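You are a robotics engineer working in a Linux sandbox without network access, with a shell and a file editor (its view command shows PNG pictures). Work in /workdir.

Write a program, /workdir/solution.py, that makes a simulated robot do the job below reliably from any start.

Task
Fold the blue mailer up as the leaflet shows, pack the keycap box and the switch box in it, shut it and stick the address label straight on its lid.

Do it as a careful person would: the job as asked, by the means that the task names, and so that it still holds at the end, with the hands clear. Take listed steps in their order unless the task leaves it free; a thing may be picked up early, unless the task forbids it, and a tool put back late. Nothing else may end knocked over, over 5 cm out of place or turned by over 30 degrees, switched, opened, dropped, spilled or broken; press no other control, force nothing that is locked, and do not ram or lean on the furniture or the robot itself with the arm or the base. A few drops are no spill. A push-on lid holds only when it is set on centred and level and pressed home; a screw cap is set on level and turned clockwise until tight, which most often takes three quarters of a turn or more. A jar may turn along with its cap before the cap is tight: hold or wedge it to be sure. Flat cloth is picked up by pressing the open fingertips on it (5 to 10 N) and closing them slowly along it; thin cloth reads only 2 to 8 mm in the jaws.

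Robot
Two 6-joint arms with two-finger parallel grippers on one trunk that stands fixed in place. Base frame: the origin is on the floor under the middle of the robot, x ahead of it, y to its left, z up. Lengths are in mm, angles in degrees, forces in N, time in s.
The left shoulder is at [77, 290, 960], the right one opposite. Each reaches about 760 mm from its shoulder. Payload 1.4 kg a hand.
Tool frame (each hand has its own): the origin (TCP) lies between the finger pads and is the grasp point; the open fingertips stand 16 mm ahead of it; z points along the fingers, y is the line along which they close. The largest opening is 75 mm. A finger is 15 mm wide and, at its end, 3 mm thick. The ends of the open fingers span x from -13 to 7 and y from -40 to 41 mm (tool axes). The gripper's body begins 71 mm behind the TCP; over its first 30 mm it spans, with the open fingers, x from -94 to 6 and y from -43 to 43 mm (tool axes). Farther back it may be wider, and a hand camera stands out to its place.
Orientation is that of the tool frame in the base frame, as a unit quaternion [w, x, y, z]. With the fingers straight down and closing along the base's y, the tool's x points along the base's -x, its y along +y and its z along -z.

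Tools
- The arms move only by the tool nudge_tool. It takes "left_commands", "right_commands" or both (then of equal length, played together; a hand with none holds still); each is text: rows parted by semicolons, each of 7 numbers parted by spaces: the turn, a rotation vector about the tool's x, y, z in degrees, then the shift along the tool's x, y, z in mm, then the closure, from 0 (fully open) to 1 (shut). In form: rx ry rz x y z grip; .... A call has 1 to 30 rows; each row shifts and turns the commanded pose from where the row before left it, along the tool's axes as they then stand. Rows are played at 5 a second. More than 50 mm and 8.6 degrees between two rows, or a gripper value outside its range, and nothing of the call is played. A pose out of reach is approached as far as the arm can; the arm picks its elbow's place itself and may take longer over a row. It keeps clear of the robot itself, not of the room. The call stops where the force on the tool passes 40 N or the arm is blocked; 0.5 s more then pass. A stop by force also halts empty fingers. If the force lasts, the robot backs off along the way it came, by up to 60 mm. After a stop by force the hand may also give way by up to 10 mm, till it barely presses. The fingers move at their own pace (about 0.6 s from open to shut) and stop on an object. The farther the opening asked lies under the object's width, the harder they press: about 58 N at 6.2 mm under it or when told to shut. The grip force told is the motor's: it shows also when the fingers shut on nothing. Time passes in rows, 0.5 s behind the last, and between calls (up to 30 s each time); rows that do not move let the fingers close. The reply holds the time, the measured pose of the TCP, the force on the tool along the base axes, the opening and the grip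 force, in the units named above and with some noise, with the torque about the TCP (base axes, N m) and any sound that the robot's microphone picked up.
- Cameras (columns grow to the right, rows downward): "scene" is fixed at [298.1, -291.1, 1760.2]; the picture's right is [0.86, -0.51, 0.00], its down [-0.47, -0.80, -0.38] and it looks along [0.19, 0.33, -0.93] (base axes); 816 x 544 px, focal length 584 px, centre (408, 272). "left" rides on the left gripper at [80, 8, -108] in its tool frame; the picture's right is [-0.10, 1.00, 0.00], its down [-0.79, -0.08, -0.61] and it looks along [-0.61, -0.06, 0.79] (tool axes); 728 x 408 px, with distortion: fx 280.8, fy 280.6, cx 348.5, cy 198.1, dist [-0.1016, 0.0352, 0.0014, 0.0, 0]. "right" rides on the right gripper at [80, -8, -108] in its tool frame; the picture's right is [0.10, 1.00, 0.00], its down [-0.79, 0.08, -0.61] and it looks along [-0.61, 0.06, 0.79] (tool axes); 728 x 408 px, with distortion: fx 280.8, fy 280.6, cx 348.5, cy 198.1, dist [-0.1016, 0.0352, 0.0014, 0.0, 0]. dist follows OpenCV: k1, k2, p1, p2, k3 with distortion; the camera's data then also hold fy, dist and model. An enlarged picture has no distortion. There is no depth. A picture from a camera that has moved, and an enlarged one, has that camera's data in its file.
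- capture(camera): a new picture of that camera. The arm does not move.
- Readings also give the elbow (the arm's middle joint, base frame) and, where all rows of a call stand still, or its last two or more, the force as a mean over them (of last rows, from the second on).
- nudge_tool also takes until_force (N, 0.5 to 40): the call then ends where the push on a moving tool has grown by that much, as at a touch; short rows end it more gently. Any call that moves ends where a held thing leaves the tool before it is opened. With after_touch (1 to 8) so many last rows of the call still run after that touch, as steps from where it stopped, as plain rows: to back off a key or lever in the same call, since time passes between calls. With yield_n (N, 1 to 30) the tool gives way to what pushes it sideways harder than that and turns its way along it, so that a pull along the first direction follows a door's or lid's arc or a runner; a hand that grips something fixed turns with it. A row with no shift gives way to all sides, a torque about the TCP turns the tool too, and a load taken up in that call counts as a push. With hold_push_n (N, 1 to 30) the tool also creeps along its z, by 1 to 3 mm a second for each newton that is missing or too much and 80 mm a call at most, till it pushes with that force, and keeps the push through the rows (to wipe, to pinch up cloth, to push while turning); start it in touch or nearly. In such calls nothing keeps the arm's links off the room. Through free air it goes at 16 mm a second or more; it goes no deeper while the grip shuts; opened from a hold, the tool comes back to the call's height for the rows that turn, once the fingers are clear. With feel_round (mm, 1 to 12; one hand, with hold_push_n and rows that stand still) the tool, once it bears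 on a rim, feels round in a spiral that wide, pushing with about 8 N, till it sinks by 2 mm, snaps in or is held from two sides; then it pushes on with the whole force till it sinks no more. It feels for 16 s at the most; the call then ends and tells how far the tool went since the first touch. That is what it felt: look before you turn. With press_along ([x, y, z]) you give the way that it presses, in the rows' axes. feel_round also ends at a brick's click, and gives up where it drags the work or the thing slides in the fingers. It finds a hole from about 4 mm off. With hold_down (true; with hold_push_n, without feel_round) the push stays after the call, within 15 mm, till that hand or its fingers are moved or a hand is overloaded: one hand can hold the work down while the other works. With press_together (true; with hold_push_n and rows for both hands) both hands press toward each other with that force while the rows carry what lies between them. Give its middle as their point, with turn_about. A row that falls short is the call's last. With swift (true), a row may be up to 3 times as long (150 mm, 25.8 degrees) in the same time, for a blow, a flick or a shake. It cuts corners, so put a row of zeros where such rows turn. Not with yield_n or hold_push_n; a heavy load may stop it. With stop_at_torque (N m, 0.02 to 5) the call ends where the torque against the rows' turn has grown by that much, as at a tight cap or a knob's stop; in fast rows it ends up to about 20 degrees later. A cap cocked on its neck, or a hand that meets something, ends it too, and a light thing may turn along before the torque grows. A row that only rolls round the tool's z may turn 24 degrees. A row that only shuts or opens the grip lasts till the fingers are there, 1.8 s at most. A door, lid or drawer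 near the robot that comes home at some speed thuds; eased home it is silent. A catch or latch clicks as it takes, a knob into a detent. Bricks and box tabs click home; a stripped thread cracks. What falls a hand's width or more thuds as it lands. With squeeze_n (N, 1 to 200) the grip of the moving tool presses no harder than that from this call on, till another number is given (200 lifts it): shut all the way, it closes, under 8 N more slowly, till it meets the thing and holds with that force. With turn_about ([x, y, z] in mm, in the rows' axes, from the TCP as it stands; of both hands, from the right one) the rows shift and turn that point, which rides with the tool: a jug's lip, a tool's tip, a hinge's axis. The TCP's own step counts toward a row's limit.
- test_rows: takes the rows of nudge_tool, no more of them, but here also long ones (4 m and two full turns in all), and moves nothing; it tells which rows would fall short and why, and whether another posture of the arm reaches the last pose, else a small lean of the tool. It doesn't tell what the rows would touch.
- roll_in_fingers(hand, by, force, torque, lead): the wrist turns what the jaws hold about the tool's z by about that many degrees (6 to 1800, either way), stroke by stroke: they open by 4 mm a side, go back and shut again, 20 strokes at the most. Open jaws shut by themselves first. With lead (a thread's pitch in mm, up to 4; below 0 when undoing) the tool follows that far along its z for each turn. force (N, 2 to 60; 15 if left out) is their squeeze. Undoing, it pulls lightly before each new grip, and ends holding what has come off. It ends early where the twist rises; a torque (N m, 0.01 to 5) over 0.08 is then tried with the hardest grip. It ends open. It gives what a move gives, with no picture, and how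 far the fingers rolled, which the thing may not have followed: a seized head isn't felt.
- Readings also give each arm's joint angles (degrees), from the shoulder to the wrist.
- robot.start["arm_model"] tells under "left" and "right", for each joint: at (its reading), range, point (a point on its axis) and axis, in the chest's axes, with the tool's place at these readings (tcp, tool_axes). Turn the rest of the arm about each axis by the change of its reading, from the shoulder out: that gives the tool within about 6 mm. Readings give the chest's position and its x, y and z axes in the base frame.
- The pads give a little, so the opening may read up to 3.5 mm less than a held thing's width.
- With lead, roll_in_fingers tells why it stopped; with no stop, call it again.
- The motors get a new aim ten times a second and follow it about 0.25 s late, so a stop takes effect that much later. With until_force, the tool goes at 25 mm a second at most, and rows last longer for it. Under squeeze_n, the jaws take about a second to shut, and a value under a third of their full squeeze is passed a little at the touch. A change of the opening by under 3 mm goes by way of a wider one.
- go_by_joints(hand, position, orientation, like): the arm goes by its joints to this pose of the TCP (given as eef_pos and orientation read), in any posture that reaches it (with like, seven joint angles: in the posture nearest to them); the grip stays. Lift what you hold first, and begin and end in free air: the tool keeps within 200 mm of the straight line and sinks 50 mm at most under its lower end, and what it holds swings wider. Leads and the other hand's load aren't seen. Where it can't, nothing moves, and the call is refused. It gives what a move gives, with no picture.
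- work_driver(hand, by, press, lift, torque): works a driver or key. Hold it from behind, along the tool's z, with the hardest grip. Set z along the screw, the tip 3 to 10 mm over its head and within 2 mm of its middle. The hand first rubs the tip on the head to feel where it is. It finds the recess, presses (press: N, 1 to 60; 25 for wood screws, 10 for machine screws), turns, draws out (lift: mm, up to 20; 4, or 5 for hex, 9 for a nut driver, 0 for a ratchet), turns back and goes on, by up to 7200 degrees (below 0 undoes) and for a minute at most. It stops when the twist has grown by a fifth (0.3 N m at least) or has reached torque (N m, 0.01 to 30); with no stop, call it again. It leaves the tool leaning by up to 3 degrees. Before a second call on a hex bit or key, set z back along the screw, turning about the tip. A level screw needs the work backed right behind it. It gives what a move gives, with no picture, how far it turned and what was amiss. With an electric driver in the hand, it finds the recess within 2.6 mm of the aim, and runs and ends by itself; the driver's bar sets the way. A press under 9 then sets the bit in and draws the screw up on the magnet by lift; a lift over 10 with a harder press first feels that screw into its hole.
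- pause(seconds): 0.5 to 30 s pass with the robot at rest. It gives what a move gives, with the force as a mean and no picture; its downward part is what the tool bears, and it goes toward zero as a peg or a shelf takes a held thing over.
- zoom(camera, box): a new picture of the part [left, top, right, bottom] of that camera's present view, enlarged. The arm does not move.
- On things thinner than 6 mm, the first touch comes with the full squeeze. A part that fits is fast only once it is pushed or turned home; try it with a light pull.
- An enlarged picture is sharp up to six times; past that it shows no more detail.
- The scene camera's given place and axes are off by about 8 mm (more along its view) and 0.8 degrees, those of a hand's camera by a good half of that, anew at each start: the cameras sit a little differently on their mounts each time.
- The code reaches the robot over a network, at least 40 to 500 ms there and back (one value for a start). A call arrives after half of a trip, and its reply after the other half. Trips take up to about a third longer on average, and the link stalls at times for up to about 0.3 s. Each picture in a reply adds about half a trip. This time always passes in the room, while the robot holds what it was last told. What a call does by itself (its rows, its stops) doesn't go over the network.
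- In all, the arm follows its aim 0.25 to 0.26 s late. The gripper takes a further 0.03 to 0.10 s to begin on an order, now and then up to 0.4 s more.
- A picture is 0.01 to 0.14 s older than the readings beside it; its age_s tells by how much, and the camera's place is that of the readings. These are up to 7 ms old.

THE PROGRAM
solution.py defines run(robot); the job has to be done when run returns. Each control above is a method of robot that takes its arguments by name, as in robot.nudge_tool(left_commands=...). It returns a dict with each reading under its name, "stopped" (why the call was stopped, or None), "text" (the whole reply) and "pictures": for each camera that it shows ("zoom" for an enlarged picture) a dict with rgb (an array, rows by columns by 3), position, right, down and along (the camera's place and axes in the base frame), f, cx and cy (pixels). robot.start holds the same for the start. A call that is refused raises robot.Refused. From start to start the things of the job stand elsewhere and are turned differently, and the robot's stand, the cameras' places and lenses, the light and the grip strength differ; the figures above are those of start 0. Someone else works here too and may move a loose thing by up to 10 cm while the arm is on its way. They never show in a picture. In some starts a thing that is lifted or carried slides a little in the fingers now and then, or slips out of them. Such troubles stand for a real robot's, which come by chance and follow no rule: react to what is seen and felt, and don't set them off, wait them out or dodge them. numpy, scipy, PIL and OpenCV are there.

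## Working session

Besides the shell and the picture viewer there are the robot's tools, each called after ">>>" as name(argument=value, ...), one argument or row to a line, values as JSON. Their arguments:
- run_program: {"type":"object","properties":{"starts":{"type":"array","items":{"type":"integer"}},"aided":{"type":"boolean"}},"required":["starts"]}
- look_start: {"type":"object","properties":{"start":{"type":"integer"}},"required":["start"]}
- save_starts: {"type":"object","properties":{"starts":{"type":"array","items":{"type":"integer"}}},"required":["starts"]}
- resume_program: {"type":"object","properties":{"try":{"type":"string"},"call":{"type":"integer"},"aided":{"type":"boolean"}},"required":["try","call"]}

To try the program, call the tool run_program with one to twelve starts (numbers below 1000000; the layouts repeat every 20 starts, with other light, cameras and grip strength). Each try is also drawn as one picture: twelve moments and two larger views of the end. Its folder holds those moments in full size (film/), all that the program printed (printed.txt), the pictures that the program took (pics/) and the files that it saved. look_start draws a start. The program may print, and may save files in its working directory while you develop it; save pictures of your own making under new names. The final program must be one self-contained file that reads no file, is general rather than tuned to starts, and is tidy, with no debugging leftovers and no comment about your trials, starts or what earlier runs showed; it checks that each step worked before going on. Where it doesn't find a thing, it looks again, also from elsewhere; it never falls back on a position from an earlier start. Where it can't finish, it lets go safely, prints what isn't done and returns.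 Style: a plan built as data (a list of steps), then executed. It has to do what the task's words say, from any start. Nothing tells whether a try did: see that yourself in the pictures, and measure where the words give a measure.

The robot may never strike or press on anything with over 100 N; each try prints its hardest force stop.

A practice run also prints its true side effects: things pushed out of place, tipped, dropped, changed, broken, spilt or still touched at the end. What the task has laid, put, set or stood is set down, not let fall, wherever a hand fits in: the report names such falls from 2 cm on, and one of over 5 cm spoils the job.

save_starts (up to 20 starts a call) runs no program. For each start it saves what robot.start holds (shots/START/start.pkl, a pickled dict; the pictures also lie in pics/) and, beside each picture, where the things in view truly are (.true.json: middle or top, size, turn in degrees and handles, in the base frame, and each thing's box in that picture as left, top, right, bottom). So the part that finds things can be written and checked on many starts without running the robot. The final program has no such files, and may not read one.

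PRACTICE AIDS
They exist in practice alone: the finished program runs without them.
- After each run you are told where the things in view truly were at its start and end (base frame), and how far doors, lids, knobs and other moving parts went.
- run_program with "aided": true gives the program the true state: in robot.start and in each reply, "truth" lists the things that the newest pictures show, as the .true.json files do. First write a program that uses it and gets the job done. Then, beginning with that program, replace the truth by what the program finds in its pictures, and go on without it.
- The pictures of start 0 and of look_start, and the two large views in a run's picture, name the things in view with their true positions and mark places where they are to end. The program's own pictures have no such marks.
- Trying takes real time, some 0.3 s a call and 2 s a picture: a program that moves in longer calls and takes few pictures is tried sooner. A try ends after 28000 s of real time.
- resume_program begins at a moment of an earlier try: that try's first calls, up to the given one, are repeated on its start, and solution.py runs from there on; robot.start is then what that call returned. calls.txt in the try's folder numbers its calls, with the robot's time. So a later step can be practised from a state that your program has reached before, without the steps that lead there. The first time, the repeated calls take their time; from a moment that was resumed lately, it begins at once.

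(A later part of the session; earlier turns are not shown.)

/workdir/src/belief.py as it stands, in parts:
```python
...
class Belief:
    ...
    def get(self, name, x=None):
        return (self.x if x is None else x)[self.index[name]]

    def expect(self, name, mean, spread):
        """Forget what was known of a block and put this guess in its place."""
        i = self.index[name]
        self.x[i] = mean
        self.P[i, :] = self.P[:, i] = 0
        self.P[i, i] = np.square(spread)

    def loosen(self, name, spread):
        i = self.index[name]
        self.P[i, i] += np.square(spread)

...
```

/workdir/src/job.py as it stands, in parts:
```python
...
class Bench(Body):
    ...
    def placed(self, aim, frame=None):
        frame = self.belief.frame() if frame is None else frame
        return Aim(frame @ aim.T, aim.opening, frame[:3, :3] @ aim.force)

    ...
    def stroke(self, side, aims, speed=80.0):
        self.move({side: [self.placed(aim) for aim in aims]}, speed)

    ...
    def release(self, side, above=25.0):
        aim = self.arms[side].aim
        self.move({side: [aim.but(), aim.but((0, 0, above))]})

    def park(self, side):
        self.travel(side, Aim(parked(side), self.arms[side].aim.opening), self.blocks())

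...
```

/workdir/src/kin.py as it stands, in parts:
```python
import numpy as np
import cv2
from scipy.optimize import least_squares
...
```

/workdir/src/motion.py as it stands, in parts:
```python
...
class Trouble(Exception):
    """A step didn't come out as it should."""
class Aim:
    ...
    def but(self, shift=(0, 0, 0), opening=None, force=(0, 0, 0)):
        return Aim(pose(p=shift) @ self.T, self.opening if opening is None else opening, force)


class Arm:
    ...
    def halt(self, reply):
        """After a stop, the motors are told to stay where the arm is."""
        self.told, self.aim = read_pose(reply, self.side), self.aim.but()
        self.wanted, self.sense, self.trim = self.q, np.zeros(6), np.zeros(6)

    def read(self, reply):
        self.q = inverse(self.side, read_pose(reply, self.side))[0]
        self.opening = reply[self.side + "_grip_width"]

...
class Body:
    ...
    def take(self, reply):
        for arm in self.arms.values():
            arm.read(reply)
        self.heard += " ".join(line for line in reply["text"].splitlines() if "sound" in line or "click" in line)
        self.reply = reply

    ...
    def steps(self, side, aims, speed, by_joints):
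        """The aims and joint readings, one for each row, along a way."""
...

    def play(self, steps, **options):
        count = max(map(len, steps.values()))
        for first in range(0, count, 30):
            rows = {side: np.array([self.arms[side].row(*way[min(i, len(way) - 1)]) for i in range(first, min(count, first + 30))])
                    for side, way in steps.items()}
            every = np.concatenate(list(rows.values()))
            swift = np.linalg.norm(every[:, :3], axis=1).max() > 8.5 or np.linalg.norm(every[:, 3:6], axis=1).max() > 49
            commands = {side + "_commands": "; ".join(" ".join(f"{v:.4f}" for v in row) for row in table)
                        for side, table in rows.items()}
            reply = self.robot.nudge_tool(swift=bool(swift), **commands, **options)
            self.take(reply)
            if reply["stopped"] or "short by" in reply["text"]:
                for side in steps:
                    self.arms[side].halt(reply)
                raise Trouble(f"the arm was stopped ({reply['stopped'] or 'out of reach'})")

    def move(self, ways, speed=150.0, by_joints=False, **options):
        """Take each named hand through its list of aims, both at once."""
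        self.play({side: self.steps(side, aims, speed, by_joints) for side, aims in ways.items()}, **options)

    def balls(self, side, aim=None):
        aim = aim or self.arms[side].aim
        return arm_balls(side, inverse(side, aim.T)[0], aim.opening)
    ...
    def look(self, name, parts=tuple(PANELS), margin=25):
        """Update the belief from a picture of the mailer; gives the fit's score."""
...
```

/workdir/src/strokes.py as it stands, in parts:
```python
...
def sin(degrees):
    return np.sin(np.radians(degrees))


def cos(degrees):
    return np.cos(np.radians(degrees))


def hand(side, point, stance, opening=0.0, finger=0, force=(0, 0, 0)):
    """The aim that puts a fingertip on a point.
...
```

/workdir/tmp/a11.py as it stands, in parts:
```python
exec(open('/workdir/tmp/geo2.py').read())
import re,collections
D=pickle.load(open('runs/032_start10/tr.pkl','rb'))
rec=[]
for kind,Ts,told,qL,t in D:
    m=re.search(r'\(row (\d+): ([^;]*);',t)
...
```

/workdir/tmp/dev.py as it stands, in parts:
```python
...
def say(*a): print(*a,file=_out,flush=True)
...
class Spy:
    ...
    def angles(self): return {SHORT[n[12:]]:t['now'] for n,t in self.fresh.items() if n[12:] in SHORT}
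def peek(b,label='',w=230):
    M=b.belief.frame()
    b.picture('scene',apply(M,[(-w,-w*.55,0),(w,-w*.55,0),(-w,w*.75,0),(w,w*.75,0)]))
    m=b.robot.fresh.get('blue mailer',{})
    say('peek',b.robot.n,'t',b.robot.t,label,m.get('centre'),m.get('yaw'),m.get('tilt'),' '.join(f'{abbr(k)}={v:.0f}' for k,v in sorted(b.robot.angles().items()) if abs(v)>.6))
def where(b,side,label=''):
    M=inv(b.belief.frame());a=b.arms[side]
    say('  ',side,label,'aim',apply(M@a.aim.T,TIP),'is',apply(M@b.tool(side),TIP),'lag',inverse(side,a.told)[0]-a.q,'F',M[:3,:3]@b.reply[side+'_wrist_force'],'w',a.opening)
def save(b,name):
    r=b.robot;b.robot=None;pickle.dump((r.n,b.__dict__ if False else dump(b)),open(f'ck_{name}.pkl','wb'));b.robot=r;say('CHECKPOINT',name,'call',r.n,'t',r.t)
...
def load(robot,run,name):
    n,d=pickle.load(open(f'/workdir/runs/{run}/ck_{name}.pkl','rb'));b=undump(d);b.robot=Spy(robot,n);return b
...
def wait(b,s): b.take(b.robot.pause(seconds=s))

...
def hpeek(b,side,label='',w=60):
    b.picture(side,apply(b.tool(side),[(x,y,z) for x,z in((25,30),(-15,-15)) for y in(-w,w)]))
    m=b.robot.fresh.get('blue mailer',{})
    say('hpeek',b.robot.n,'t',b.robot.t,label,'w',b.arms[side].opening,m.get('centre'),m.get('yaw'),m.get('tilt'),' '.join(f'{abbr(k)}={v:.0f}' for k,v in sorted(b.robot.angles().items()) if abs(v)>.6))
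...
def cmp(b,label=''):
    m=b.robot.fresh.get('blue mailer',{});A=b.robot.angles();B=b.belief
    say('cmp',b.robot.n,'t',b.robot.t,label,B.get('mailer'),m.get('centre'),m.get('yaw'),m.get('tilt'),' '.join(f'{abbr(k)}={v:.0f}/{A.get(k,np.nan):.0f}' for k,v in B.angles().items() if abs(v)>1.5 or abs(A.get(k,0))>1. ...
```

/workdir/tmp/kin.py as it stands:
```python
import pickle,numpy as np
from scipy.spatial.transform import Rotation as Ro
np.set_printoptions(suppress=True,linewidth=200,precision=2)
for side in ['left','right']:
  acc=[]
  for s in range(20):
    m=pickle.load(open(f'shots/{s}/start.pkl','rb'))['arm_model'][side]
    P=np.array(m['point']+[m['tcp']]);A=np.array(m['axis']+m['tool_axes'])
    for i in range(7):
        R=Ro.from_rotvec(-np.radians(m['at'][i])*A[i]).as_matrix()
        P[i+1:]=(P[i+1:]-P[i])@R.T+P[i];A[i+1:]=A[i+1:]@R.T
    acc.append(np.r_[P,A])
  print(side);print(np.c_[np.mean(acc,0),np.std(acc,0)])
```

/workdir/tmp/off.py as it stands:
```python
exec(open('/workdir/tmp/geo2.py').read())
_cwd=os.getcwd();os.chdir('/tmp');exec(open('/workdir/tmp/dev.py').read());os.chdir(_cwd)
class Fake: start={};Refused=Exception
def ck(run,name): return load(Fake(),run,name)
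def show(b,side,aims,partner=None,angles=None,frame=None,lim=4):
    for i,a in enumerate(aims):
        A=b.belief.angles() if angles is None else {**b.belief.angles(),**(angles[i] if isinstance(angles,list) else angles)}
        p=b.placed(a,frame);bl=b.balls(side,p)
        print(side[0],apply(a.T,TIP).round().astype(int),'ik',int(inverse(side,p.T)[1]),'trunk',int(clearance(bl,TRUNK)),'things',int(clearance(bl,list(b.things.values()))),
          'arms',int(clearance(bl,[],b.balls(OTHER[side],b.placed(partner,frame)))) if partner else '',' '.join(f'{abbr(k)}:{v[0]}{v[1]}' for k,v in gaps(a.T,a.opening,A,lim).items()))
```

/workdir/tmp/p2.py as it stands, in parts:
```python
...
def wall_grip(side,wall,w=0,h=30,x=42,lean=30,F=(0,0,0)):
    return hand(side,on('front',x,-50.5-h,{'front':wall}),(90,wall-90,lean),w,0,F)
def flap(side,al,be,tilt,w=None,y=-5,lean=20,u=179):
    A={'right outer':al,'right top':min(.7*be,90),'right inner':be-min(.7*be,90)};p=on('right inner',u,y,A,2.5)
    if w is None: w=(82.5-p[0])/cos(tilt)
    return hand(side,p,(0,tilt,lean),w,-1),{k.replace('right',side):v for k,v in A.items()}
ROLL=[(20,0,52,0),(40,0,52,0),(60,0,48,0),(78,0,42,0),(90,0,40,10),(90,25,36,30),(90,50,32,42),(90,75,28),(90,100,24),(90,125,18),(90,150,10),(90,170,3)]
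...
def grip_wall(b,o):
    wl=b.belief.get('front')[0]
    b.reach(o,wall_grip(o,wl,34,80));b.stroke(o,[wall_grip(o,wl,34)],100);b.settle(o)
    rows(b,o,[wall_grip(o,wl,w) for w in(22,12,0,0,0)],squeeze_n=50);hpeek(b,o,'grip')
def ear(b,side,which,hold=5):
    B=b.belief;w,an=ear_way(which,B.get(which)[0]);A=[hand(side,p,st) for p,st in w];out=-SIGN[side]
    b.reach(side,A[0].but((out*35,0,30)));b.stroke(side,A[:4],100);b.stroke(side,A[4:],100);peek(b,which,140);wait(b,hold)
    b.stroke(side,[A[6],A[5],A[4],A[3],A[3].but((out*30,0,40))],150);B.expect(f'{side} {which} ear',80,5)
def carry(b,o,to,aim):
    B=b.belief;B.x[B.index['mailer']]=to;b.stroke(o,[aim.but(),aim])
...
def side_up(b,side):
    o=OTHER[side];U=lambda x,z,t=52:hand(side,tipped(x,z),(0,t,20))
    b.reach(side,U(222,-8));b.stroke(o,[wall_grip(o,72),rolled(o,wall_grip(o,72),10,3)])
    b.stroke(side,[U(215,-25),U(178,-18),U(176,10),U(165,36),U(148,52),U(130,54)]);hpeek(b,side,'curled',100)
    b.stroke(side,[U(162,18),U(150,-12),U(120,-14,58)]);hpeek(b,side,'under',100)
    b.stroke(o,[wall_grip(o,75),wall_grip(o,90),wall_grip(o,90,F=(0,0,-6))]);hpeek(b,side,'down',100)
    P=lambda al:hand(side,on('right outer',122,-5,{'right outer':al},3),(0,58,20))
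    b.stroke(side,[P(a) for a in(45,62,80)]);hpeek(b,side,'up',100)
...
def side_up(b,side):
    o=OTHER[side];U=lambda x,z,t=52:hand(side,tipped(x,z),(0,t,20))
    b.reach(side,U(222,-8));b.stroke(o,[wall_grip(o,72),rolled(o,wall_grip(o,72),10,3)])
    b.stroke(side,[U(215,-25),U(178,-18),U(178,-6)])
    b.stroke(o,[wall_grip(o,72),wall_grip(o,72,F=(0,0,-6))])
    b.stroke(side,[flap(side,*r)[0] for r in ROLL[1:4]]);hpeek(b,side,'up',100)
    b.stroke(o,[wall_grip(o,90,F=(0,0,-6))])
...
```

>>> resume_program(
  try="049_start10",
  call=231,
  aided=true,
)

```text
start 10: the program crashed; ended at 430 s after 16 calls; force stops 0; side effects: post box front is still touched; post box left side is still touched; post box left inner is still touched; picture: runs/051_start10/film.png
truly, at the start (base frame, mm): blue mailer middle [302.0, 50.0, 741.0], turned -88.0 degrees; keycap box middle [575.0, 260.0, 748.0], turned -105.0 degrees; blue mailer inside top [306.0, 50.0, 743.0], turned -88.0 degrees; switch box middle [386.0, -183.0, 748.0], turned -41.0 degrees; address label middle [466.0, -133.0, 815.0], turned -86.0 degrees; blue mailer left back ear middle [377.0, 151.0, 741.0], turned to 0.0 degrees (shut 90.0, open 0.0); blue mailer left wall top middle [298.0, 191.0, 741.0], turned to -0.0 degrees (shut 90.0, open 0.0); blue mailer left outer wall middle [299.0, 159.0, 741.0], turned to -0.0 degrees (shut 90.0, open 0.0); blue mailer left inner wall middle [297.0, 222.0, 741.0], turned to -0.0 degrees (shut 90.0, open 0.0); blue mailer right inner wall middle [307.0, -121.0, 741.0], turned to -0.0 degrees (shut 90.0, open 0.0); blue mailer right wall top middle [306.0, -90.0, 741.0], turned to -0.0 degrees (shut 90.0, open 0.0); label feeder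 middle [509.0, -130.0, 777.0], turned -86.0 degrees; blue mailer left lid wing middle [456.0, 145.0, 741.0], turned to 0.0 degrees (shut 90.0, open 0.0); blue mailer right outer wall middle [305.0, -59.0, 741.0], turned to -0.0 degrees (shut 90.0, open 0.0); blue mailer right back ear middle [383.0, -46.0, 741.0], turned to 0.0 degrees (shut 90.0, open 0.0); blue mailer left front ear middle [222.0, 147.0, 741.0], turned to -0.0 degrees (shut 90.0, open 0.0)
truly, at the end (base frame, mm): blue mailer middle [389.0, 84.0, 742.0], turned -90.0 degrees; keycap box middle [575.0, 260.0, 748.0], turned -105.0 degrees; blue mailer inside top [393.0, 84.0, 743.0], turned -90.0 degrees; switch box middle [386.0, -183.0, 748.0], turned -41.0 degrees; address label middle [466.0, -133.0, 815.0], turned -86.0 degrees; blue mailer left wall top middle [390.0, 162.0, 801.0], turned to 50.8 degrees (shut 90.0, open 0.0); blue mailer left inner wall middle [390.0, 150.0, 777.0], turned to 108.9 degrees (shut 90.0, open 0.0); blue mailer left outer wall middle [390.0, 164.0, 770.0], turned to 89.3 degrees (shut 90.0, open 0.0); blue mailer left front ear middle [362.0, 161.0, 768.0], turned to 89.4 degrees (shut 90.0, open 0.0); blue mailer left back ear middle [427.0, 161.0, 774.0], turned to 89.2 degrees (shut 90.0, open 0.0); blue mailer right front ear middle [338.0, -15.0, 769.0], turned to 0.4 degrees (shut 90.0, open 0.0); blue mailer front wall middle [339.0, 84.0, 770.0], turned to 90.7 degrees (shut 90.0, open 0.0); blue mailer right outer wall middle [388.0, -25.0, 742.0], turned to 0.8 degrees (shut 90.0, open 0.0); blue mailer back wall middle [448.0, 83.0, 769.0], turned to 73.0 degrees (shut 90.0, open 0.0); blue mailer left lid wing middle [471.0, 173.0, 843.0], turned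 to 0.8 degrees (shut 90.0, open 0.0); blue mailer right wall top middle [388.0, -57.0, 742.0], turned to 1.3 degrees (shut 90.0, open 0.0)
truly, parts that move: blue mailer left back ear turns from 90 (shut) to 0 (open) degrees: 0 at the start, 0 to 97.7 on the way, 89.2 at the end; blue mailer left wall top turns from 90 (shut) to 0 (open) degrees: -0 at the start, -0 to 66.2 on the way, 50.8 at the end; blue mailer left outer wall turns from 90 (shut) to 0 (open) degrees: -0 at the start, -0 to 90.4 on the way, 89.3 at the end; blue mailer left inner wall turns from 90 (shut) to 0 (open) degrees: -0 at the start, -0 to 108.9 on the way, 108.9 at the end; blue mailer right inner wall turns from 90 (shut) to 0 (open) degrees: -0 at the start, -0 to 0.8 on the way, 0.8 at the end; blue mailer right wall top turns from 90 (shut) to 0 (open) degrees: -0 at the start, -0 to 5.6 on the way, 1.3 at the end; blue mailer left lid wing turns from 90 (shut) to 0 (open) degrees: 0 at the start, 0 to 0.8 on the way, 0.8 at the end; blue mailer right outer wall turns from 90 (shut) to 0 (open) degrees: -0 at the start, -0 to 2.8 on the way, 0.8 at the end
Traceback (most recent call last):
  File "solution.py", line 1029, in run
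    side_up(b,L);save(b,'u');side_over(b,L)
                             ~~~~~~~~~^^^^^
  File "solution.py", line 1023, in side_over
    b.stroke(side,[flap(side,*r)[0] for r in part],60);hpeek(b,side,part[-1],90)
    ~~~~~~~~^^^^^^^^^^^^^^^^^^^^^^^^^^^^^^^^^^^^^^^^^^
  File "solution.py", line 826, in stroke
    self.move({side: [self.placed(aim) for aim in aims]}, speed)
    ~~~~~~~~~^^^^^^^^^^^^^^^^^^^^^^^^^^^^^^^^^^^^^^^^^^^^^^^^^^^
  File "solution.py", line 687, in move
    self.play({side: self.steps(side, aims, speed, by_joints) for side, aims in ways.items()}, **options)
    ~~~~~~~~~^^^^^^^^^^^^^^^^^^^^^^^^^^^^^^^^^^^^^^^^^^^^^^^^^^^^^^^^^^^^^^^^^^^^^^^^^^^^^^^^^^^^^^^^^^^^
  File "solution.py", line 683, in play
    raise Trouble(f"the arm was stopped ({reply['stopped'] or 'out of reach'})")
<run_path>.Trouble: the arm was stopped (stopped in row 3 (left hand): the held thing left the tool; the commanded pose is now the measured one)
```

```bash
cd /workdir && ./last 8 4 480
```

```text
runs/051_start10
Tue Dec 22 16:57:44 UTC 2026
hpeek 237 t 417.1 up w 0.0 [389.0, 84.0, 742.0] -90.0 0 front=73 LBE=82 LFE=82 LI=6 LO=70 LT=8 LW=1 RBE=-1 RO=1 RT=1
CHECKPOINT u call 238 t 419.7
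hpeek 240 t 421.7 (90, 50, 32, 42) w 41.8 [389.0, 84.0, 741.0] -90.0 0 front=91 LBE=91 LFE=90 LI=14 LO=90 LT=32 LW=1 RBE=-1 RO=1 RT=1
hpeek 242 t 423.9 (90, 100, 24) w 46.7 [389.0, 84.0, 741.0] -90.0 0 back=73 front=91 LBE=96 LFE=90 LI=27 LO=90 LT=62 LW=1 RO=1 RT=1
hpeek 244 t 425.9 (90, 125, 18) w 38.3 [389.0, 84.0, 741.0] -90.0 0 back=73 front=91 LBE=93 LFE=89 LI=53 LO=89 LT=66 LW=1 RO=1 RT=1
hpeek 246 t 427.8 (90, 150, 10) w 28.6 [389.0, 84.0, 741.0] -90.0 0 back=73 front=91 LBE=94 LFE=90 LI=83 LO=90 LT=60 LW=1 RO=1 RT=1
   ! 247 nudge_tool ['stopped in row 3 (left hand): the held thing left the tool; the commanded pose is now the measured one']
```

View /workdir/tmp/a.png

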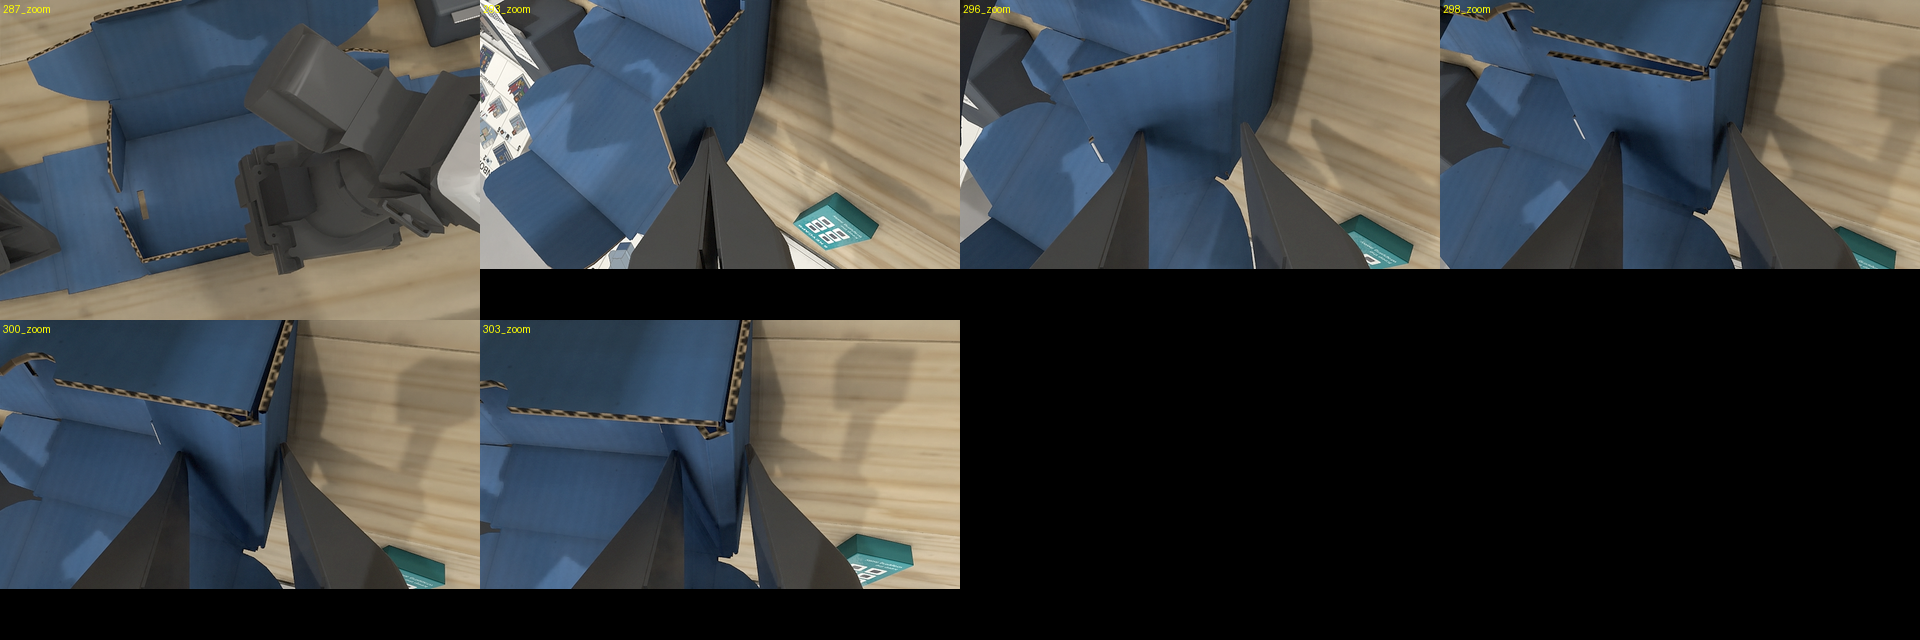

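```bash
cd /workdir && python3 - <<'EOF'
s=open('src/motion.py').read()
a=s.index("    def play(self");b=s.index("    def move(self")
s=s[:a]+'''    def play(self, steps, **options):
        """Send the rows. Card that folds between the jaws can end a call as if it had slipped; the rest is then sent anew."""
        first, count = 0, max(map(len, steps.values()))
        while first < count:
            rows = {side: np.array([self.arms[side].row(*way[min(i, len(way) - 1)]) for i in range(first, min(count, first + 30))])
                    for side, way in steps.items()}
            every = np.concatenate(list(rows.values()))
            swift = np.linalg.norm(every[:, :3], axis=1).max() > 8.5 or np.linalg.norm(every[:, 3:6], axis=1).max() > 49
            commands = {side + "_commands": "; ".join(" ".join(f"{v:.4f}" for v in row) for row in table)
                        for side, table in rows.items()}
            reply = self.robot.nudge_tool(swift=bool(swift), **commands, **options)
            self.take(reply)
            why = reply["stopped"] or ("out of reach" if "short by" in reply["text"] else "")
            if why:
                for side in steps:
                    self.arms[side].halt(reply)
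                if "left the tool" not in why:
                    raise Trouble(f"the arm was stopped ({why})")
            row = re.search(r"row (\\d+)", why)
            first += int(row.group(1)) if row else 30

'''+s[b:]
open('src/motion.py','w').write(s)
s=open('src/kin.py').read().replace("import numpy as np\n","import re\n\nimport numpy as np\n",1);open('src/kin.py','w').write(s)
EOF
cat > tmp/e24.py <<'EOF'

def run(robot):
    b=load(robot,'051_start10','u');B=b.belief;side=L
    where(b,R);b.stroke(side,[flap(side,*r)[0] for r in ROLL[4:]],60);hpeek(b,side,'',90);where(b,R)
    a=hand(side,(77,-5,22),(0,0,20),12)
    for q in(8,20,50): rows(b,side,[a.but(opening=0)]*4,squeeze_n=q);hpeek(b,side,('squeezed',q))
    save(b,'s');wait(b,3)
    b.stroke(side,[a.but(opening=30),a.but((0,-15,60),30)]);hpeek(b,side,'let go',130);say(b.heard)
EOF
./mk tmp/p1.py tmp/p2.py tmp/e24.py
```

```text
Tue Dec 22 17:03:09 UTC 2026
```

>>> resume_program(
  try="051_start10",
  call=238,
  aided=true,
)

```text
start 10: the program ran to its end; ended at 439 s after 11 calls; force stops 0; side effects: post box front is still touched; picture: runs/052_start10/film.png
truly, at the start (base frame, mm): blue mailer middle [302.0, 50.0, 741.0], turned -88.0 degrees; keycap box middle [575.0, 260.0, 748.0], turned -105.0 degrees; blue mailer inside top [306.0, 50.0, 743.0], turned -88.0 degrees; switch box middle [386.0, -183.0, 748.0], turned -41.0 degrees; address label middle [466.0, -133.0, 815.0], turned -86.0 degrees; blue mailer left back ear middle [377.0, 151.0, 741.0], turned to 0.0 degrees (shut 90.0, open 0.0); blue mailer left wall top middle [298.0, 191.0, 741.0], turned to -0.0 degrees (shut 90.0, open 0.0); blue mailer left outer wall middle [299.0, 159.0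, 741.0], turned to -0.0 degrees (shut 90.0, open 0.0); blue mailer left inner wall middle [297.0, 222.0, 741.0], turned to -0.0 degrees (shut 90.0, open 0.0); blue mailer right inner wall middle [307.0, -121.0, 741.0], turned to -0.0 degrees (shut 90.0, open 0.0); blue mailer right wall top middle [306.0, -90.0, 741.0], turned to -0.0 degrees (shut 90.0, open 0.0); label feeder middle [509.0, -130.0, 777.0], turned -86.0 degrees; blue mailer left lid wing middle [456.0, 145.0, 741.0], turned to 0.0 degrees (shut 90.0, open 0.0); blue mailer right outer wall middle [305.0, -59.0, 741.0], turned to -0.0 degrees (shut 90.0, open 0.0); blue mailer right back ear middle [383.0, -46.0, 741.0], turned to 0.0 degrees (shut 90.0, open 0.0); blue mailer left front ear middle [222.0, 147.0, 741.0], turned to -0.0 degrees (shut 90.0, open 0.0)
truly, at the end (base frame, mm): blue mailer middle [389.0, 84.0, 741.0], turned -90.0 degrees; keycap box middle [575.0, 260.0, 748.0], turned -105.0 degrees; blue mailer inside top [393.0, 84.0, 743.0], turned -90.0 degrees; switch box middle [386.0, -183.0, 748.0], turned -41.0 degrees; address label middle [466.0, -133.0, 815.0], turned -86.0 degrees; blue mailer left inner wall middle [389.0, 175.0, 804.0], turned to 72.7 degrees (shut 90.0, open 0.0); blue mailer right front ear middle [339.0, -15.0, 769.0], turned to 0.4 degrees (shut 90.0, open 0.0); blue mailer front wall middle [339.0, 84.0, 770.0], turned to 90.9 degrees (shut 90.0, open 0.0); blue mailer left wall top middle [389.0, 200.0, 790.0], turned to 31.4 degrees (shut 90.0, open 0.0); blue mailer left front ear middle [361.0, 162.0, 768.0], turned to 86.9 degrees (shut 90.0, open 0.0); blue mailer left outer wall middle [389.0, 182.0, 764.0], turned to 51.5 degrees (shut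 90.0, open 0.0); blue mailer right outer wall middle [389.0, -25.0, 742.0], turned to 0.8 degrees (shut 90.0, open 0.0); blue mailer left back ear middle [426.0, 166.0, 773.0], turned to 77.2 degrees (shut 90.0, open 0.0); blue mailer left lid wing middle [467.0, 173.0, 844.0], turned to 0.8 degrees (shut 90.0, open 0.0); blue mailer right wall top middle [389.0, -57.0, 742.0], turned to 1.3 degrees (shut 90.0, open 0.0); blue mailer right back ear middle [447.0, -15.0, 767.0], turned to -1.3 degrees (shut 90.0, open 0.0)
truly, parts that move: blue mailer left back ear turns from 90 (shut) to 0 (open) degrees: 0 at the start, 0 to 91.6 on the way, 77.2 at the end; blue mailer left wall top turns from 90 (shut) to 0 (open) degrees: -0 at the start, -0 to 55.7 on the way, 31.4 at the end; blue mailer left outer wall turns from 90 (shut) to 0 (open) degrees: -0 at the start, -0 to 90.5 on the way, 51.5 at the end; blue mailer left inner wall turns from 90 (shut) to 0 (open) degrees: -0 at the start, -0 to 124.2 on the way, 72.7 at the end; blue mailer right inner wall turns from 90 (shut) to 0 (open) degrees: -0 at the start, -0 to 0.8 on the way, 0.8 at the end; blue mailer right wall top turns from 90 (shut) to 0 (open) degrees: -0 at the start, -0 to 5.6 on the way, 1.3 at the end; blue mailer left lid wing turns from 90 (shut) to 0 (open) degrees: 0 at the start, 0 to 0.8 on the way, 0.8 at the end; blue mailer right outer wall turns from 90 (shut) to 0 (open) degrees: -0 at the start, -0 to 2.8 on the way, 0.8 at the end
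```

```bash
cd /workdir && ./last 4 4 480
```

```text
runs/052_start10
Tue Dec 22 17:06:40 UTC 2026
   right  aim [ 42.  -50.5  30. ] is [ 43.9 -50.6  28.1] lag [ 0.1  2.3  0.6  2.7  1.1 -0.4] F [ 3.8 -4.6  6.2] w 2.5
hpeek 240 t 424.4  w 17.8 [389.0, 84.0, 741.0] -90.0 0 back=73 front=91 LBE=90 LFE=89 LI=106 LO=90 LT=54 LW=1 RO=1 RT=1
   right  aim [ 42.  -50.5  30. ] is [ 43.7 -50.6  28.2] lag [ 0.1  2.2  0.9  2.4  1.1 -0.4] F [ 1.6 -3.2  6.7] w 2.6
hpeek 242 t 426.6 ('squeezed', 8) w 18.5 [389.0, 84.0, 741.0] -90.0 0 back=73 front=91 LBE=89 LFE=89 LI=108 LO=89 LT=52 LW=1 RO=1 RT=1
hpeek 244 t 429.5 ('squeezed', 20) w 17.1 [389.0, 84.0, 741.0] -90.0 0 back=73 front=91 LBE=89 LFE=89 LI=114 LO=90 LT=49 LW=1 RO=1 RT=1
hpeek 246 t 431.7 ('squeezed', 50) w 8.6 [389.0, 84.0, 741.0] -90.0 0 back=74 front=91 LBE=90 LFE=90 LI=124 LO=90 LT=54 LW=1 RO=1 RT=1
CHECKPOINT s call 246 t 431.7
hpeek 249 t 438.8 let go w 29.9 [389.0, 84.0, 741.0] -90.0 0 front=91 LBE=77 LFE=87 LI=73 LO=52 LT=31 LW=1 RBE=-1 RO=1 RT=1
```

View /workdir/tmp/a.png

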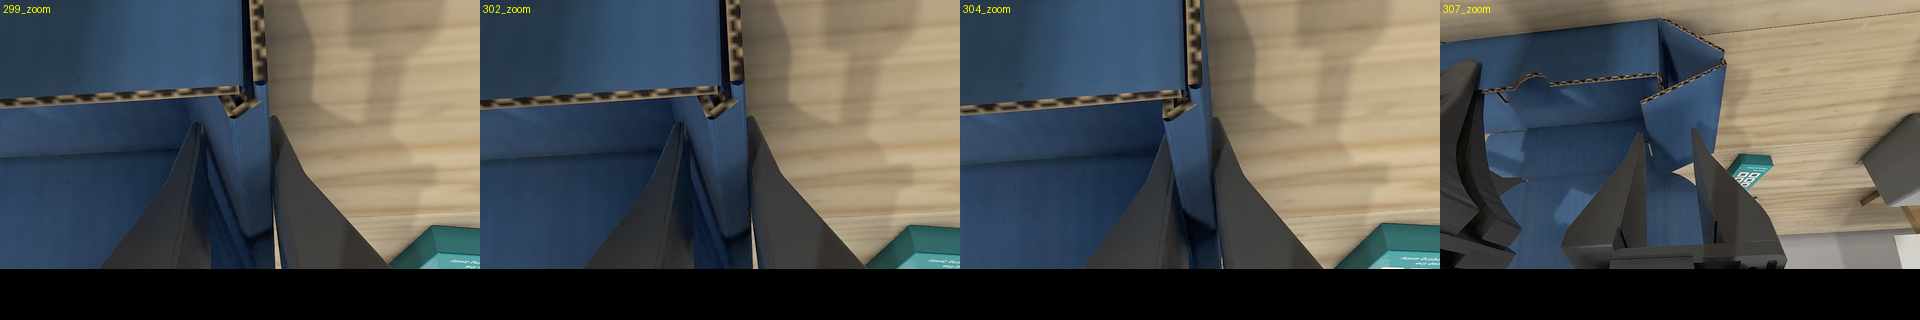

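```bash
cd /workdir && cut -c1-200 runs/047_start10/log.txt; cat > tmp/t.py <<'EOF'
exec(open('/workdir/tmp/off.py').read());exec(open('/workdir/tmp/p2.py').read())
b=ck('047_start10','p');B=b.belief
G=lambda y,z,t,w=0,F=(0,0,0):hand(L,(20,y,z),(90,-t,5),w,0,F)
A=lambda th,t,P=0:G(50.5+154.2*cos(th)-8*sin(t),154.2*sin(th)+8*cos(t),t,0)
show(b,L,[A(143,53),A(150,53),A(150,58),A(152,50),A(152,40)],hand(R,(124,-30,2.5),(0,32,15)),dict(back=140,lid=12,tuck=0,front=75))
EOF
python3 tmp/t.py
```

```text
cmp 188 t 322.5 dragged [375.8  89.  -90.5] [371.0, 87.0, 742.0] -90.0 0 front=78/75 tuck=85/nan
   right  aim [124. -30.   4.] is [126.8 -35.6   0.2] lag [ 0.1  3.5  2.   5.   4.4 -1.2] F [ 1.3 -2.2 13.4] w 0.0
hpeek 194 t 333.1 pinched w 2.0 [372.0, 87.0, 742.0] -91.0 0 front=75 LW=1 RT=1 RW=1 tuck=108
CHECKPOINT p call 194 t 333.1
peek 196 t 336.3 45 [368.0, 88.0, 751.0] -90.0 11 back=19 front=75 LW=1 lid=11 RT=1 RW=1 tuck=70
peek 198 t 339.5 92 [368.0, 89.0, 744.0] -89.0 3 back=78 front=75 LW=1 lid=9 RT=1 RW=1 tuck=21
peek 200 t 342.2 120 [368.0, 89.0, 742.0] -89.0 0 back=112 front=75 LW=1 lid=7 RO=-1 RT=2 RW=1 tuck=4
peek 202 t 345.2 140 [370.0, 88.0, 742.0] -90.0 1 front=75 LW=1 lid=8 RBE=-1 RT=2 RW=1
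   left  aim [-20.  -79.   97.6] is [-21.6 -77.8 101.8] lag [ 0.4  1.   0.6  0.  -1.4  0.5] F [-1.9  2.1  2.3] w 2.0
peek 204 t 350.6  [370.0, 89.0, 742.0] -90.0 0 front=75 LW=1 lid=8 RBE=-1 RT=2 RW=1
peek 210 t 363.3  [371.0, 88.0, 742.0] -90.0 0 LW=1
cmp 211 t 363.3  [375.   89.9 -90.2] [371.0, 88.0, 742.0] -90.0 0 front=78/nan tuck=85/nan
CHECKPOINT b call 211 t 363.3
l [-20 -79  98] ik 22 trunk 3 things 229 arms 88 
l [-20 -89  82] ik 21 trunk -12 things 234 arms 86 tuck:-3.8f1d28
l [-20 -90  81] ik 19 trunk -23 things 236 arms 86 tuck:-5.0f1d46
l [-20 -92  78] ik 22 trunk -10 things 233 arms 86 tuck:-4.9f1d46
l [-20 -91  79] ik 27 trunk 12 things 226 arms 88 tuck:-6.2f-1d46
```

```bash
cd /workdir && cat >> tmp/p2.py <<'EOF'
def side_over(b,side):
    b.stroke(side,[flap(side,*r)[0] for r in ROLL[4:9]],60);hpeek(b,side,'100',90)
    b.stroke(side,[flap(side,*r)[0] for r in ROLL[9:]],60);hpeek(b,side,'170',90)
    a=hand(side,(77,-5,22),(0,0,20),12)
    for q in(20,50): rows(b,side,[a.but(opening=0)]*4,squeeze_n=q);hpeek(b,side,('squeezed',q))
    save(b,'s'+side[0])
    b.stroke(side,[a.but(opening=30),a.but((0,-15,60),30)]);hpeek(b,side,'let go',130);say(b.heard)
EOF
cat > tmp/e25.py <<'EOF'

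def run(robot):
    b=load(robot,'047_start10','p');B=b.belief
    G=lambda y,z,t,w=0,F=(0,0,0):hand(L,(20,y,z),(90,-t,5),w,0,F)
    A=lambda th,t,P=0:G(50.5+154.2*cos(th)-8*sin(t),154.2*sin(th)+8*cos(t),t,0,(0,P*cos(th)-sin(th),P*sin(th)+cos(th)))
    b.stroke(L,[A(th,18) for th in(10,25,45)]+[A(th,18,.5) for th in(60,75,92)],100)
    B.x[B.index['mailer']]+=(25,8,0);H=hand(R,(124,-30,4),(0,32,15))
    b.move({L:[b.placed(A(92,18,.5))],R:[b.placed(H.but(force=(0,2,-5)))]},60);b.stroke(R,[H.but(force=(0,0,-12))]);peek(b,'slid');
    b.stroke(L,[A(th,th-88,1) for th in(105,120)]+[A(130,40,1),A(148,55,2)],100);hpeek(b,R,140);where(b,L);wait(b,10);hpeek(b,R)
    b.stroke(L,[A(th,t).but() for th,t in((120,42),(100,32),(88,25))],150);a=A(88,25).but(opening=30);b.stroke(L,[a,a.but((0,-25,55))],150)
    hpeek(b,R);b.release(R,60);b.park(R);b.park(L)
    for k,v in dict(back=80,front=75,tuck=25,lid=0).items(): B.expect(k,v,3)
    B.loosen('mailer',(8,8,3));b.look('scene');cmp(b);save(b,'b')
    side,o=L,R
    grip_wall(b,o);b.stroke(o,[wall_grip(o,88)]);carry(b,o,(395,85,-90),wall_grip(o,88,F=(0,0,-4)));B.expect('front',88,1)
    ear(b,side,'back');ear(b,side,'front');save(b,'e')
    side_up(b,L);save(b,'u');side_over(b,L)
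EOF
./mk tmp/p1.py tmp/p2.py tmp/e25.py
```

```text
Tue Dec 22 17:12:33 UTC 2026
```

>>> resume_program(
  try="047_start10",
  call=194,
  aided=true,
)

```text
start 10: the program ran to its end; ended at 444 s after 53 calls; force stops 0; side effects: post box front is still touched; picture: runs/053_start10/film.png
truly, at the start (base frame, mm): blue mailer middle [302.0, 50.0, 741.0], turned -88.0 degrees; keycap box middle [575.0, 260.0, 748.0], turned -105.0 degrees; blue mailer inside top [306.0, 50.0, 743.0], turned -88.0 degrees; switch box middle [386.0, -183.0, 748.0], turned -41.0 degrees; address label middle [466.0, -133.0, 815.0], turned -86.0 degrees; blue mailer left back ear middle [377.0, 151.0, 741.0], turned to 0.0 degrees (shut 90.0, open 0.0); blue mailer left wall top middle [298.0, 191.0, 741.0], turned to -0.0 degrees (shut 90.0, open 0.0); blue mailer left outer wall middle [299.0, 159.0, 741.0], turned to -0.0 degrees (shut 90.0, open 0.0); blue mailer left inner wall middle [297.0, 222.0, 741.0], turned to -0.0 degrees (shut 90.0, open 0.0); blue mailer right inner wall middle [307.0, -121.0, 741.0], turned to -0.0 degrees (shut 90.0, open 0.0); blue mailer right wall top middle [306.0, -90.0, 741.0], turned to -0.0 degrees (shut 90.0, open 0.0); label feeder middle [509.0, -130.0, 777.0], turned -86.0 degrees; blue mailer left lid wing middle [456.0, 145.0, 741.0], turned to 0.0 degrees (shut 90.0, open 0.0); blue mailer right outer wall middle [305.0, -59.0, 741.0], turned to -0.0 degrees (shut 90.0, open 0.0); blue mailer right back ear middle [383.0, -46.0, 741.0], turned to 0.0 degrees (shut 90.0, open 0.0); blue mailer left front ear middle [222.0, 147.0, 741.0], turned to -0.0 degrees (shut 90.0, open 0.0)
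truly, at the end (base frame, mm): blue mailer middle [390.0, 83.0, 742.0], turned -90.0 degrees; keycap box middle [575.0, 260.0, 748.0], turned -105.0 degrees; blue mailer inside top [394.0, 83.0, 743.0], turned -90.0 degrees; switch box middle [386.0, -183.0, 748.0], turned -41.0 degrees; address label middle [466.0, -133.0, 815.0], turned -86.0 degrees; blue mailer left inner wall middle [390.0, 176.0, 806.0], turned to 67.6 degrees (shut 90.0, open 0.0); blue mailer right front ear middle [340.0, -16.0, 769.0], turned to 0.4 degrees (shut 90.0, open 0.0); blue mailer front wall middle [340.0, 83.0, 770.0], turned to 90.3 degrees (shut 90.0, open 0.0); blue mailer left wall top middle [390.0, 200.0, 789.0], turned to 32.5 degrees (shut 90.0, open 0.0); blue mailer left front ear middle [361.0, 161.0, 768.0], turned to 86.4 degrees (shut 90.0, open 0.0); blue mailer left outer wall middle [390.0, 181.0, 764.0], turned to 50.8 degrees (shut 90.0, open 0.0); blue mailer right outer wall middle [390.0, -26.0, 742.0], turned to 0.8 degrees (shut 90.0, open 0.0); blue mailer left back ear middle [435.0, 165.0, 775.0], turned to 75.1 degrees (shut 90.0, open 0.0); blue mailer left lid wing middle [473.0, 172.0, 841.0], turned to 0.6 degrees (shut 90.0, open 0.0); blue mailer right wall top middle [390.0, -58.0, 742.0], turned to 1.3 degrees (shut 90.0, open 0.0); blue mailer right back ear middle [453.0, -16.0, 765.0], turned to 0.4 degrees (shut 90.0, open 0.0)
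truly, parts that move: blue mailer left back ear turns from 90 (shut) to 0 (open) degrees: 0 at the start, 0 to 128.5 on the way, 75.1 at the end; blue mailer left wall top turns from 90 (shut) to 0 (open) degrees: -0 at the start, -0 to 63.2 on the way, 32.5 at the end; blue mailer left outer wall turns from 90 (shut) to 0 (open) degrees: -0 at the start, -0 to 90.4 on the way, 50.8 at the end; blue mailer left inner wall turns from 90 (shut) to 0 (open) degrees: -0 at the start, -0 to 121.8 on the way, 67.6 at the end; blue mailer right inner wall turns from 90 (shut) to 0 (open) degrees: -0 at the start, -0 to 0.8 on the way, 0.8 at the end; blue mailer right wall top turns from 90 (shut) to 0 (open) degrees: -0 at the start, -0.1 to 6 on the way, 1.3 at the end; blue mailer left lid wing turns from 90 (shut) to 0 (open) degrees: 0 at the start, 0 to 0.7 on the way, 0.6 at the end; blue mailer right outer wall turns from 90 (shut) to 0 (open) degrees: -0 at the start, -0.2 to 2.7 on the way, 0.8 at the end
```

```bash
cd /workdir && ./last 4 4 480
```

```text
runs/053_start10
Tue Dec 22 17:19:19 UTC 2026
peek 198 t 340.8 slid [376.0, 97.0, 743.0] -89.0 2 back=77 front=75 LW=1 lid=7 RT=1 RW=1 tuck=23
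hpeek 200 t 345.6 140 w 0.1 [379.0, 96.0, 742.0] -90.0 0 front=75 LW=1 lid=45 RT=1 RW=1 tuck=-11
   left  aim [-20.  -86.8  86.3] is [-21.2 -86.9  92.3] lag [-0.   1.2  0.6  0.3 -2.   0.4] F [ 1.2 -1.2  4.9] w 1.9
hpeek 202 t 357.0  w 0.1 [379.0, 96.0, 742.0] -90.0 0 front=75 LW=1 lid=44 RT=1 RW=1 tuck=-11
hpeek 205 t 362.7  w 0.1 [381.0, 96.0, 742.0] -91.0 0 back=65 front=75 LW=1 lid=24 RT=1 RW=1 tuck=21
cmp 209 t 370.6  [386.4  98.4 -90.3] [382.0, 97.0, 741.0] -90.0 0 front=78/nan back=81/nan lid=2/nan tuck=27/nan
CHECKPOINT b call 209 t 370.6
hpeek 216 t 381.1 grip w 2.5 [380.0, 98.0, 742.0] -90.0 0 back=64 front=78 lid=23 RT=1 RW=1
peek 222 t 391.7 back [385.0, 86.0, 741.0] -90.0 0 back=64 front=89 LBE=128 LW=1 lid=22
peek 228 t 406.8 front [385.0, 85.0, 741.0] -90.0 0 back=63 front=89 LBE=75 LFE=127 LW=1 RT=1
CHECKPOINT e call 230 t 415.4
hpeek 236 t 426.2 up w 0.0 [390.0, 82.0, 741.0] -90.0 0 front=72 LBE=78 LFE=82 LI=6 LO=70 LT=7 LW=1 RO=1 RT=1
CHECKPOINT u call 237 t 429.0
hpeek 239 t 432.3 100 w 47.3 [390.0, 82.0, 741.0] -90.0 0 back=61 front=90 LBE=89 LFE=89 LI=50 LO=89 LT=48 LW=1 RO=1 RT=1
hpeek 241 t 435.5 170 w 17.6 [390.0, 82.0, 741.0] -91.0 0 back=61 front=90 LBE=89 LFE=89 LI=102 LO=89 LT=62 LW=1 RO=1 RT=1
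hpeek 243 t 437.7 ('squeezed', 20) w 12.6 [390.0, 82.0, 741.0] -91.0 0 back=62 front=90 LBE=90 LFE=90 LI=115 LO=90 LT=59 RO=1 RT=1
hpeek 245 t 439.9 ('squeezed', 50) w 8.2 [390.0, 82.0, 741.0] -90.0 0 back=62 front=90 LBE=90 LFE=90 LI=122 LO=90 LT=58 RO=1 RT=1
CHECKPOINT sl call 245 t 439.9
hpeek 247 t 442.9 let go w 29.7 [390.0, 83.0, 742.0] -90.0 0 front=90 LBE=75 LFE=86 LI=68 LO=51 LT=32 RO=1 RT=1
```

View /workdir/tmp/a.png

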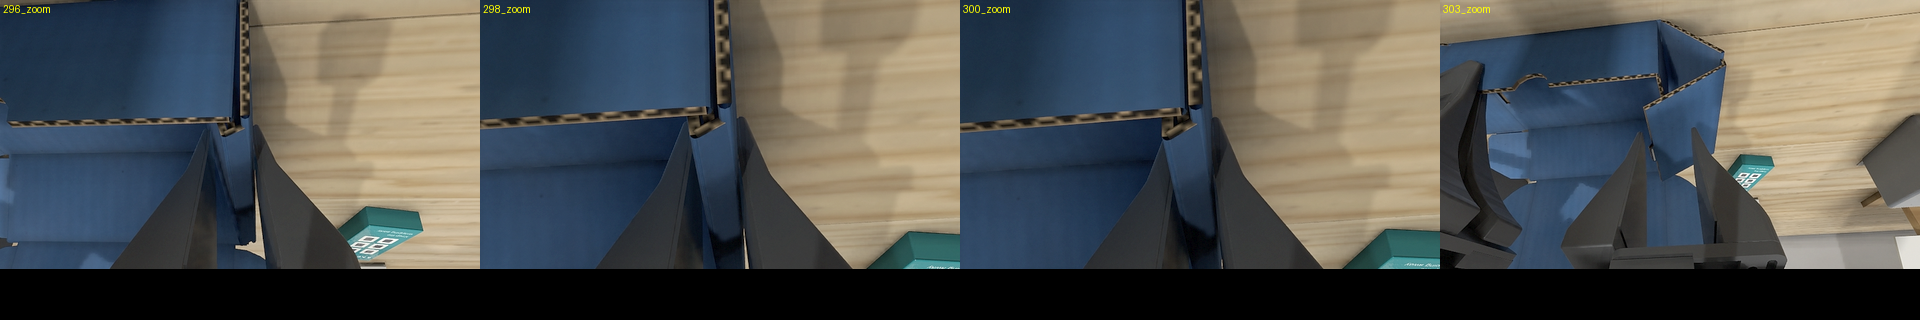

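```bash
cd /workdir && python3 - <<'EOF'
s=open('tmp/e25.py').read().split('\n')
s=[l for l in s if "'mailer']]+=" not in l and "'slid'" not in l]
s='\n'.join(s).replace("[A(130,40,1),A(148,55,2)]","[A(130,36,1.2),A(140,41,1.5),A(150,43,1.5)]").replace("hpeek(b,R);b.release","hpeek(b,R);assert b.robot.angles().get('back',80)>77;b.release").replace("hpeek(b,R,140);where(b,L);wait(b,10);hpeek(b,R)","wait(b,10);hpeek(b,R);where(b,L);say(b.robot.fresh.get('blue mailer right back ear'))")
open('tmp/e25.py','w').write(s)
s=open('tmp/p2.py').read().replace("peek(b,which,140);wait(b,hold)","wait(b,hold)");open('tmp/p2.py','w').write(s)
EOF
./mk tmp/p1.py tmp/p2.py tmp/e25.py
```

```text
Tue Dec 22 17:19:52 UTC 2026
```

>>> resume_program(
  try="047_start10",
  call=194,
  aided=true,
)

```text
start 10: the program ran to its end; ended at 435 s after 45 calls; force stops 0; side effects: post box front is still touched; picture: runs/054_start10/film.png
truly, at the start (base frame, mm): blue mailer middle [302.0, 50.0, 741.0], turned -88.0 degrees; keycap box middle [575.0, 260.0, 748.0], turned -105.0 degrees; blue mailer inside top [306.0, 50.0, 743.0], turned -88.0 degrees; switch box middle [386.0, -183.0, 748.0], turned -41.0 degrees; address label middle [466.0, -133.0, 815.0], turned -86.0 degrees; blue mailer left back ear middle [377.0, 151.0, 741.0], turned to 0.0 degrees (shut 90.0, open 0.0); blue mailer left wall top middle [298.0, 191.0, 741.0], turned to -0.0 degrees (shut 90.0, open 0.0); blue mailer left outer wall middle [299.0, 159.0, 741.0], turned to -0.0 degrees (shut 90.0, open 0.0); blue mailer left inner wall middle [297.0, 222.0, 741.0], turned to -0.0 degrees (shut 90.0, open 0.0); blue mailer right inner wall middle [307.0, -121.0, 741.0],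 turned to -0.0 degrees (shut 90.0, open 0.0); blue mailer right wall top middle [306.0, -90.0, 741.0], turned to -0.0 degrees (shut 90.0, open 0.0); label feeder middle [509.0, -130.0, 777.0], turned -86.0 degrees; blue mailer left lid wing middle [456.0, 145.0, 741.0], turned to 0.0 degrees (shut 90.0, open 0.0); blue mailer right outer wall middle [305.0, -59.0, 741.0], turned to -0.0 degrees (shut 90.0, open 0.0); blue mailer right back ear middle [383.0, -46.0, 741.0], turned to 0.0 degrees (shut 90.0, open 0.0); blue mailer left front ear middle [222.0, 147.0, 741.0], turned to -0.0 degrees (shut 90.0, open 0.0)
truly, at the end (base frame, mm): blue mailer middle [391.0, 84.0, 742.0], turned -90.0 degrees; keycap box middle [575.0, 260.0, 748.0], turned -105.0 degrees; blue mailer inside top [395.0, 84.0, 743.0], turned -90.0 degrees; switch box middle [386.0, -183.0, 748.0], turned -41.0 degrees; address label middle [466.0, -133.0, 815.0], turned -86.0 degrees; blue mailer left inner wall middle [391.0, 176.0, 806.0], turned to 67.4 degrees (shut 90.0, open 0.0); blue mailer right front ear middle [340.0, -15.0, 769.0], turned to 0.4 degrees (shut 90.0, open 0.0); blue mailer front wall middle [340.0, 84.0, 770.0], turned to 89.9 degrees (shut 90.0, open 0.0); blue mailer left wall top middle [392.0, 200.0, 790.0], turned to 33.3 degrees (shut 90.0, open 0.0); blue mailer left front ear middle [363.0, 162.0, 769.0], turned to 86.1 degrees (shut 90.0, open 0.0); blue mailer left outer wall middle [391.0, 182.0, 764.0], turned to 51.0 degrees (shut 90.0, open 0.0); blue mailer right outer wall middle [390.0, -25.0, 742.0], turned to 0.8 degrees (shut 90.0, open 0.0); blue mailer left back ear middle [426.0, 165.0, 773.0], turned to 78.5 degrees (shut 90.0, open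 0.0); blue mailer left lid wing middle [463.0, 173.0, 846.0], turned to 0.7 degrees (shut 90.0, open 0.0); blue mailer right wall top middle [390.0, -57.0, 742.0], turned to 1.3 degrees (shut 90.0, open 0.0); blue mailer right back ear middle [447.0, -16.0, 768.0], turned to -0.8 degrees (shut 90.0, open 0.0)
truly, parts that move: blue mailer left back ear turns from 90 (shut) to 0 (open) degrees: 0 at the start, -0.9 to 135.8 on the way, 78.5 at the end; blue mailer left wall top turns from 90 (shut) to 0 (open) degrees: -0 at the start, -0 to 63.3 on the way, 33.3 at the end; blue mailer left outer wall turns from 90 (shut) to 0 (open) degrees: -0 at the start, -0 to 90.4 on the way, 51 at the end; blue mailer left inner wall turns from 90 (shut) to 0 (open) degrees: -0 at the start, -0 to 120.1 on the way, 67.4 at the end; blue mailer right inner wall turns from 90 (shut) to 0 (open) degrees: -0 at the start, -0 to 0.8 on the way, 0.8 at the end; blue mailer right wall top turns from 90 (shut) to 0 (open) degrees: -0 at the start, -0 to 5.8 on the way, 1.3 at the end; blue mailer left lid wing turns from 90 (shut) to 0 (open) degrees: 0 at the start, 0 to 0.7 on the way, 0.7 at the end; blue mailer right outer wall turns from 90 (shut) to 0 (open) degrees: -0 at the start, -0.6 to 2.8 on the way, 0.8 at the end
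```

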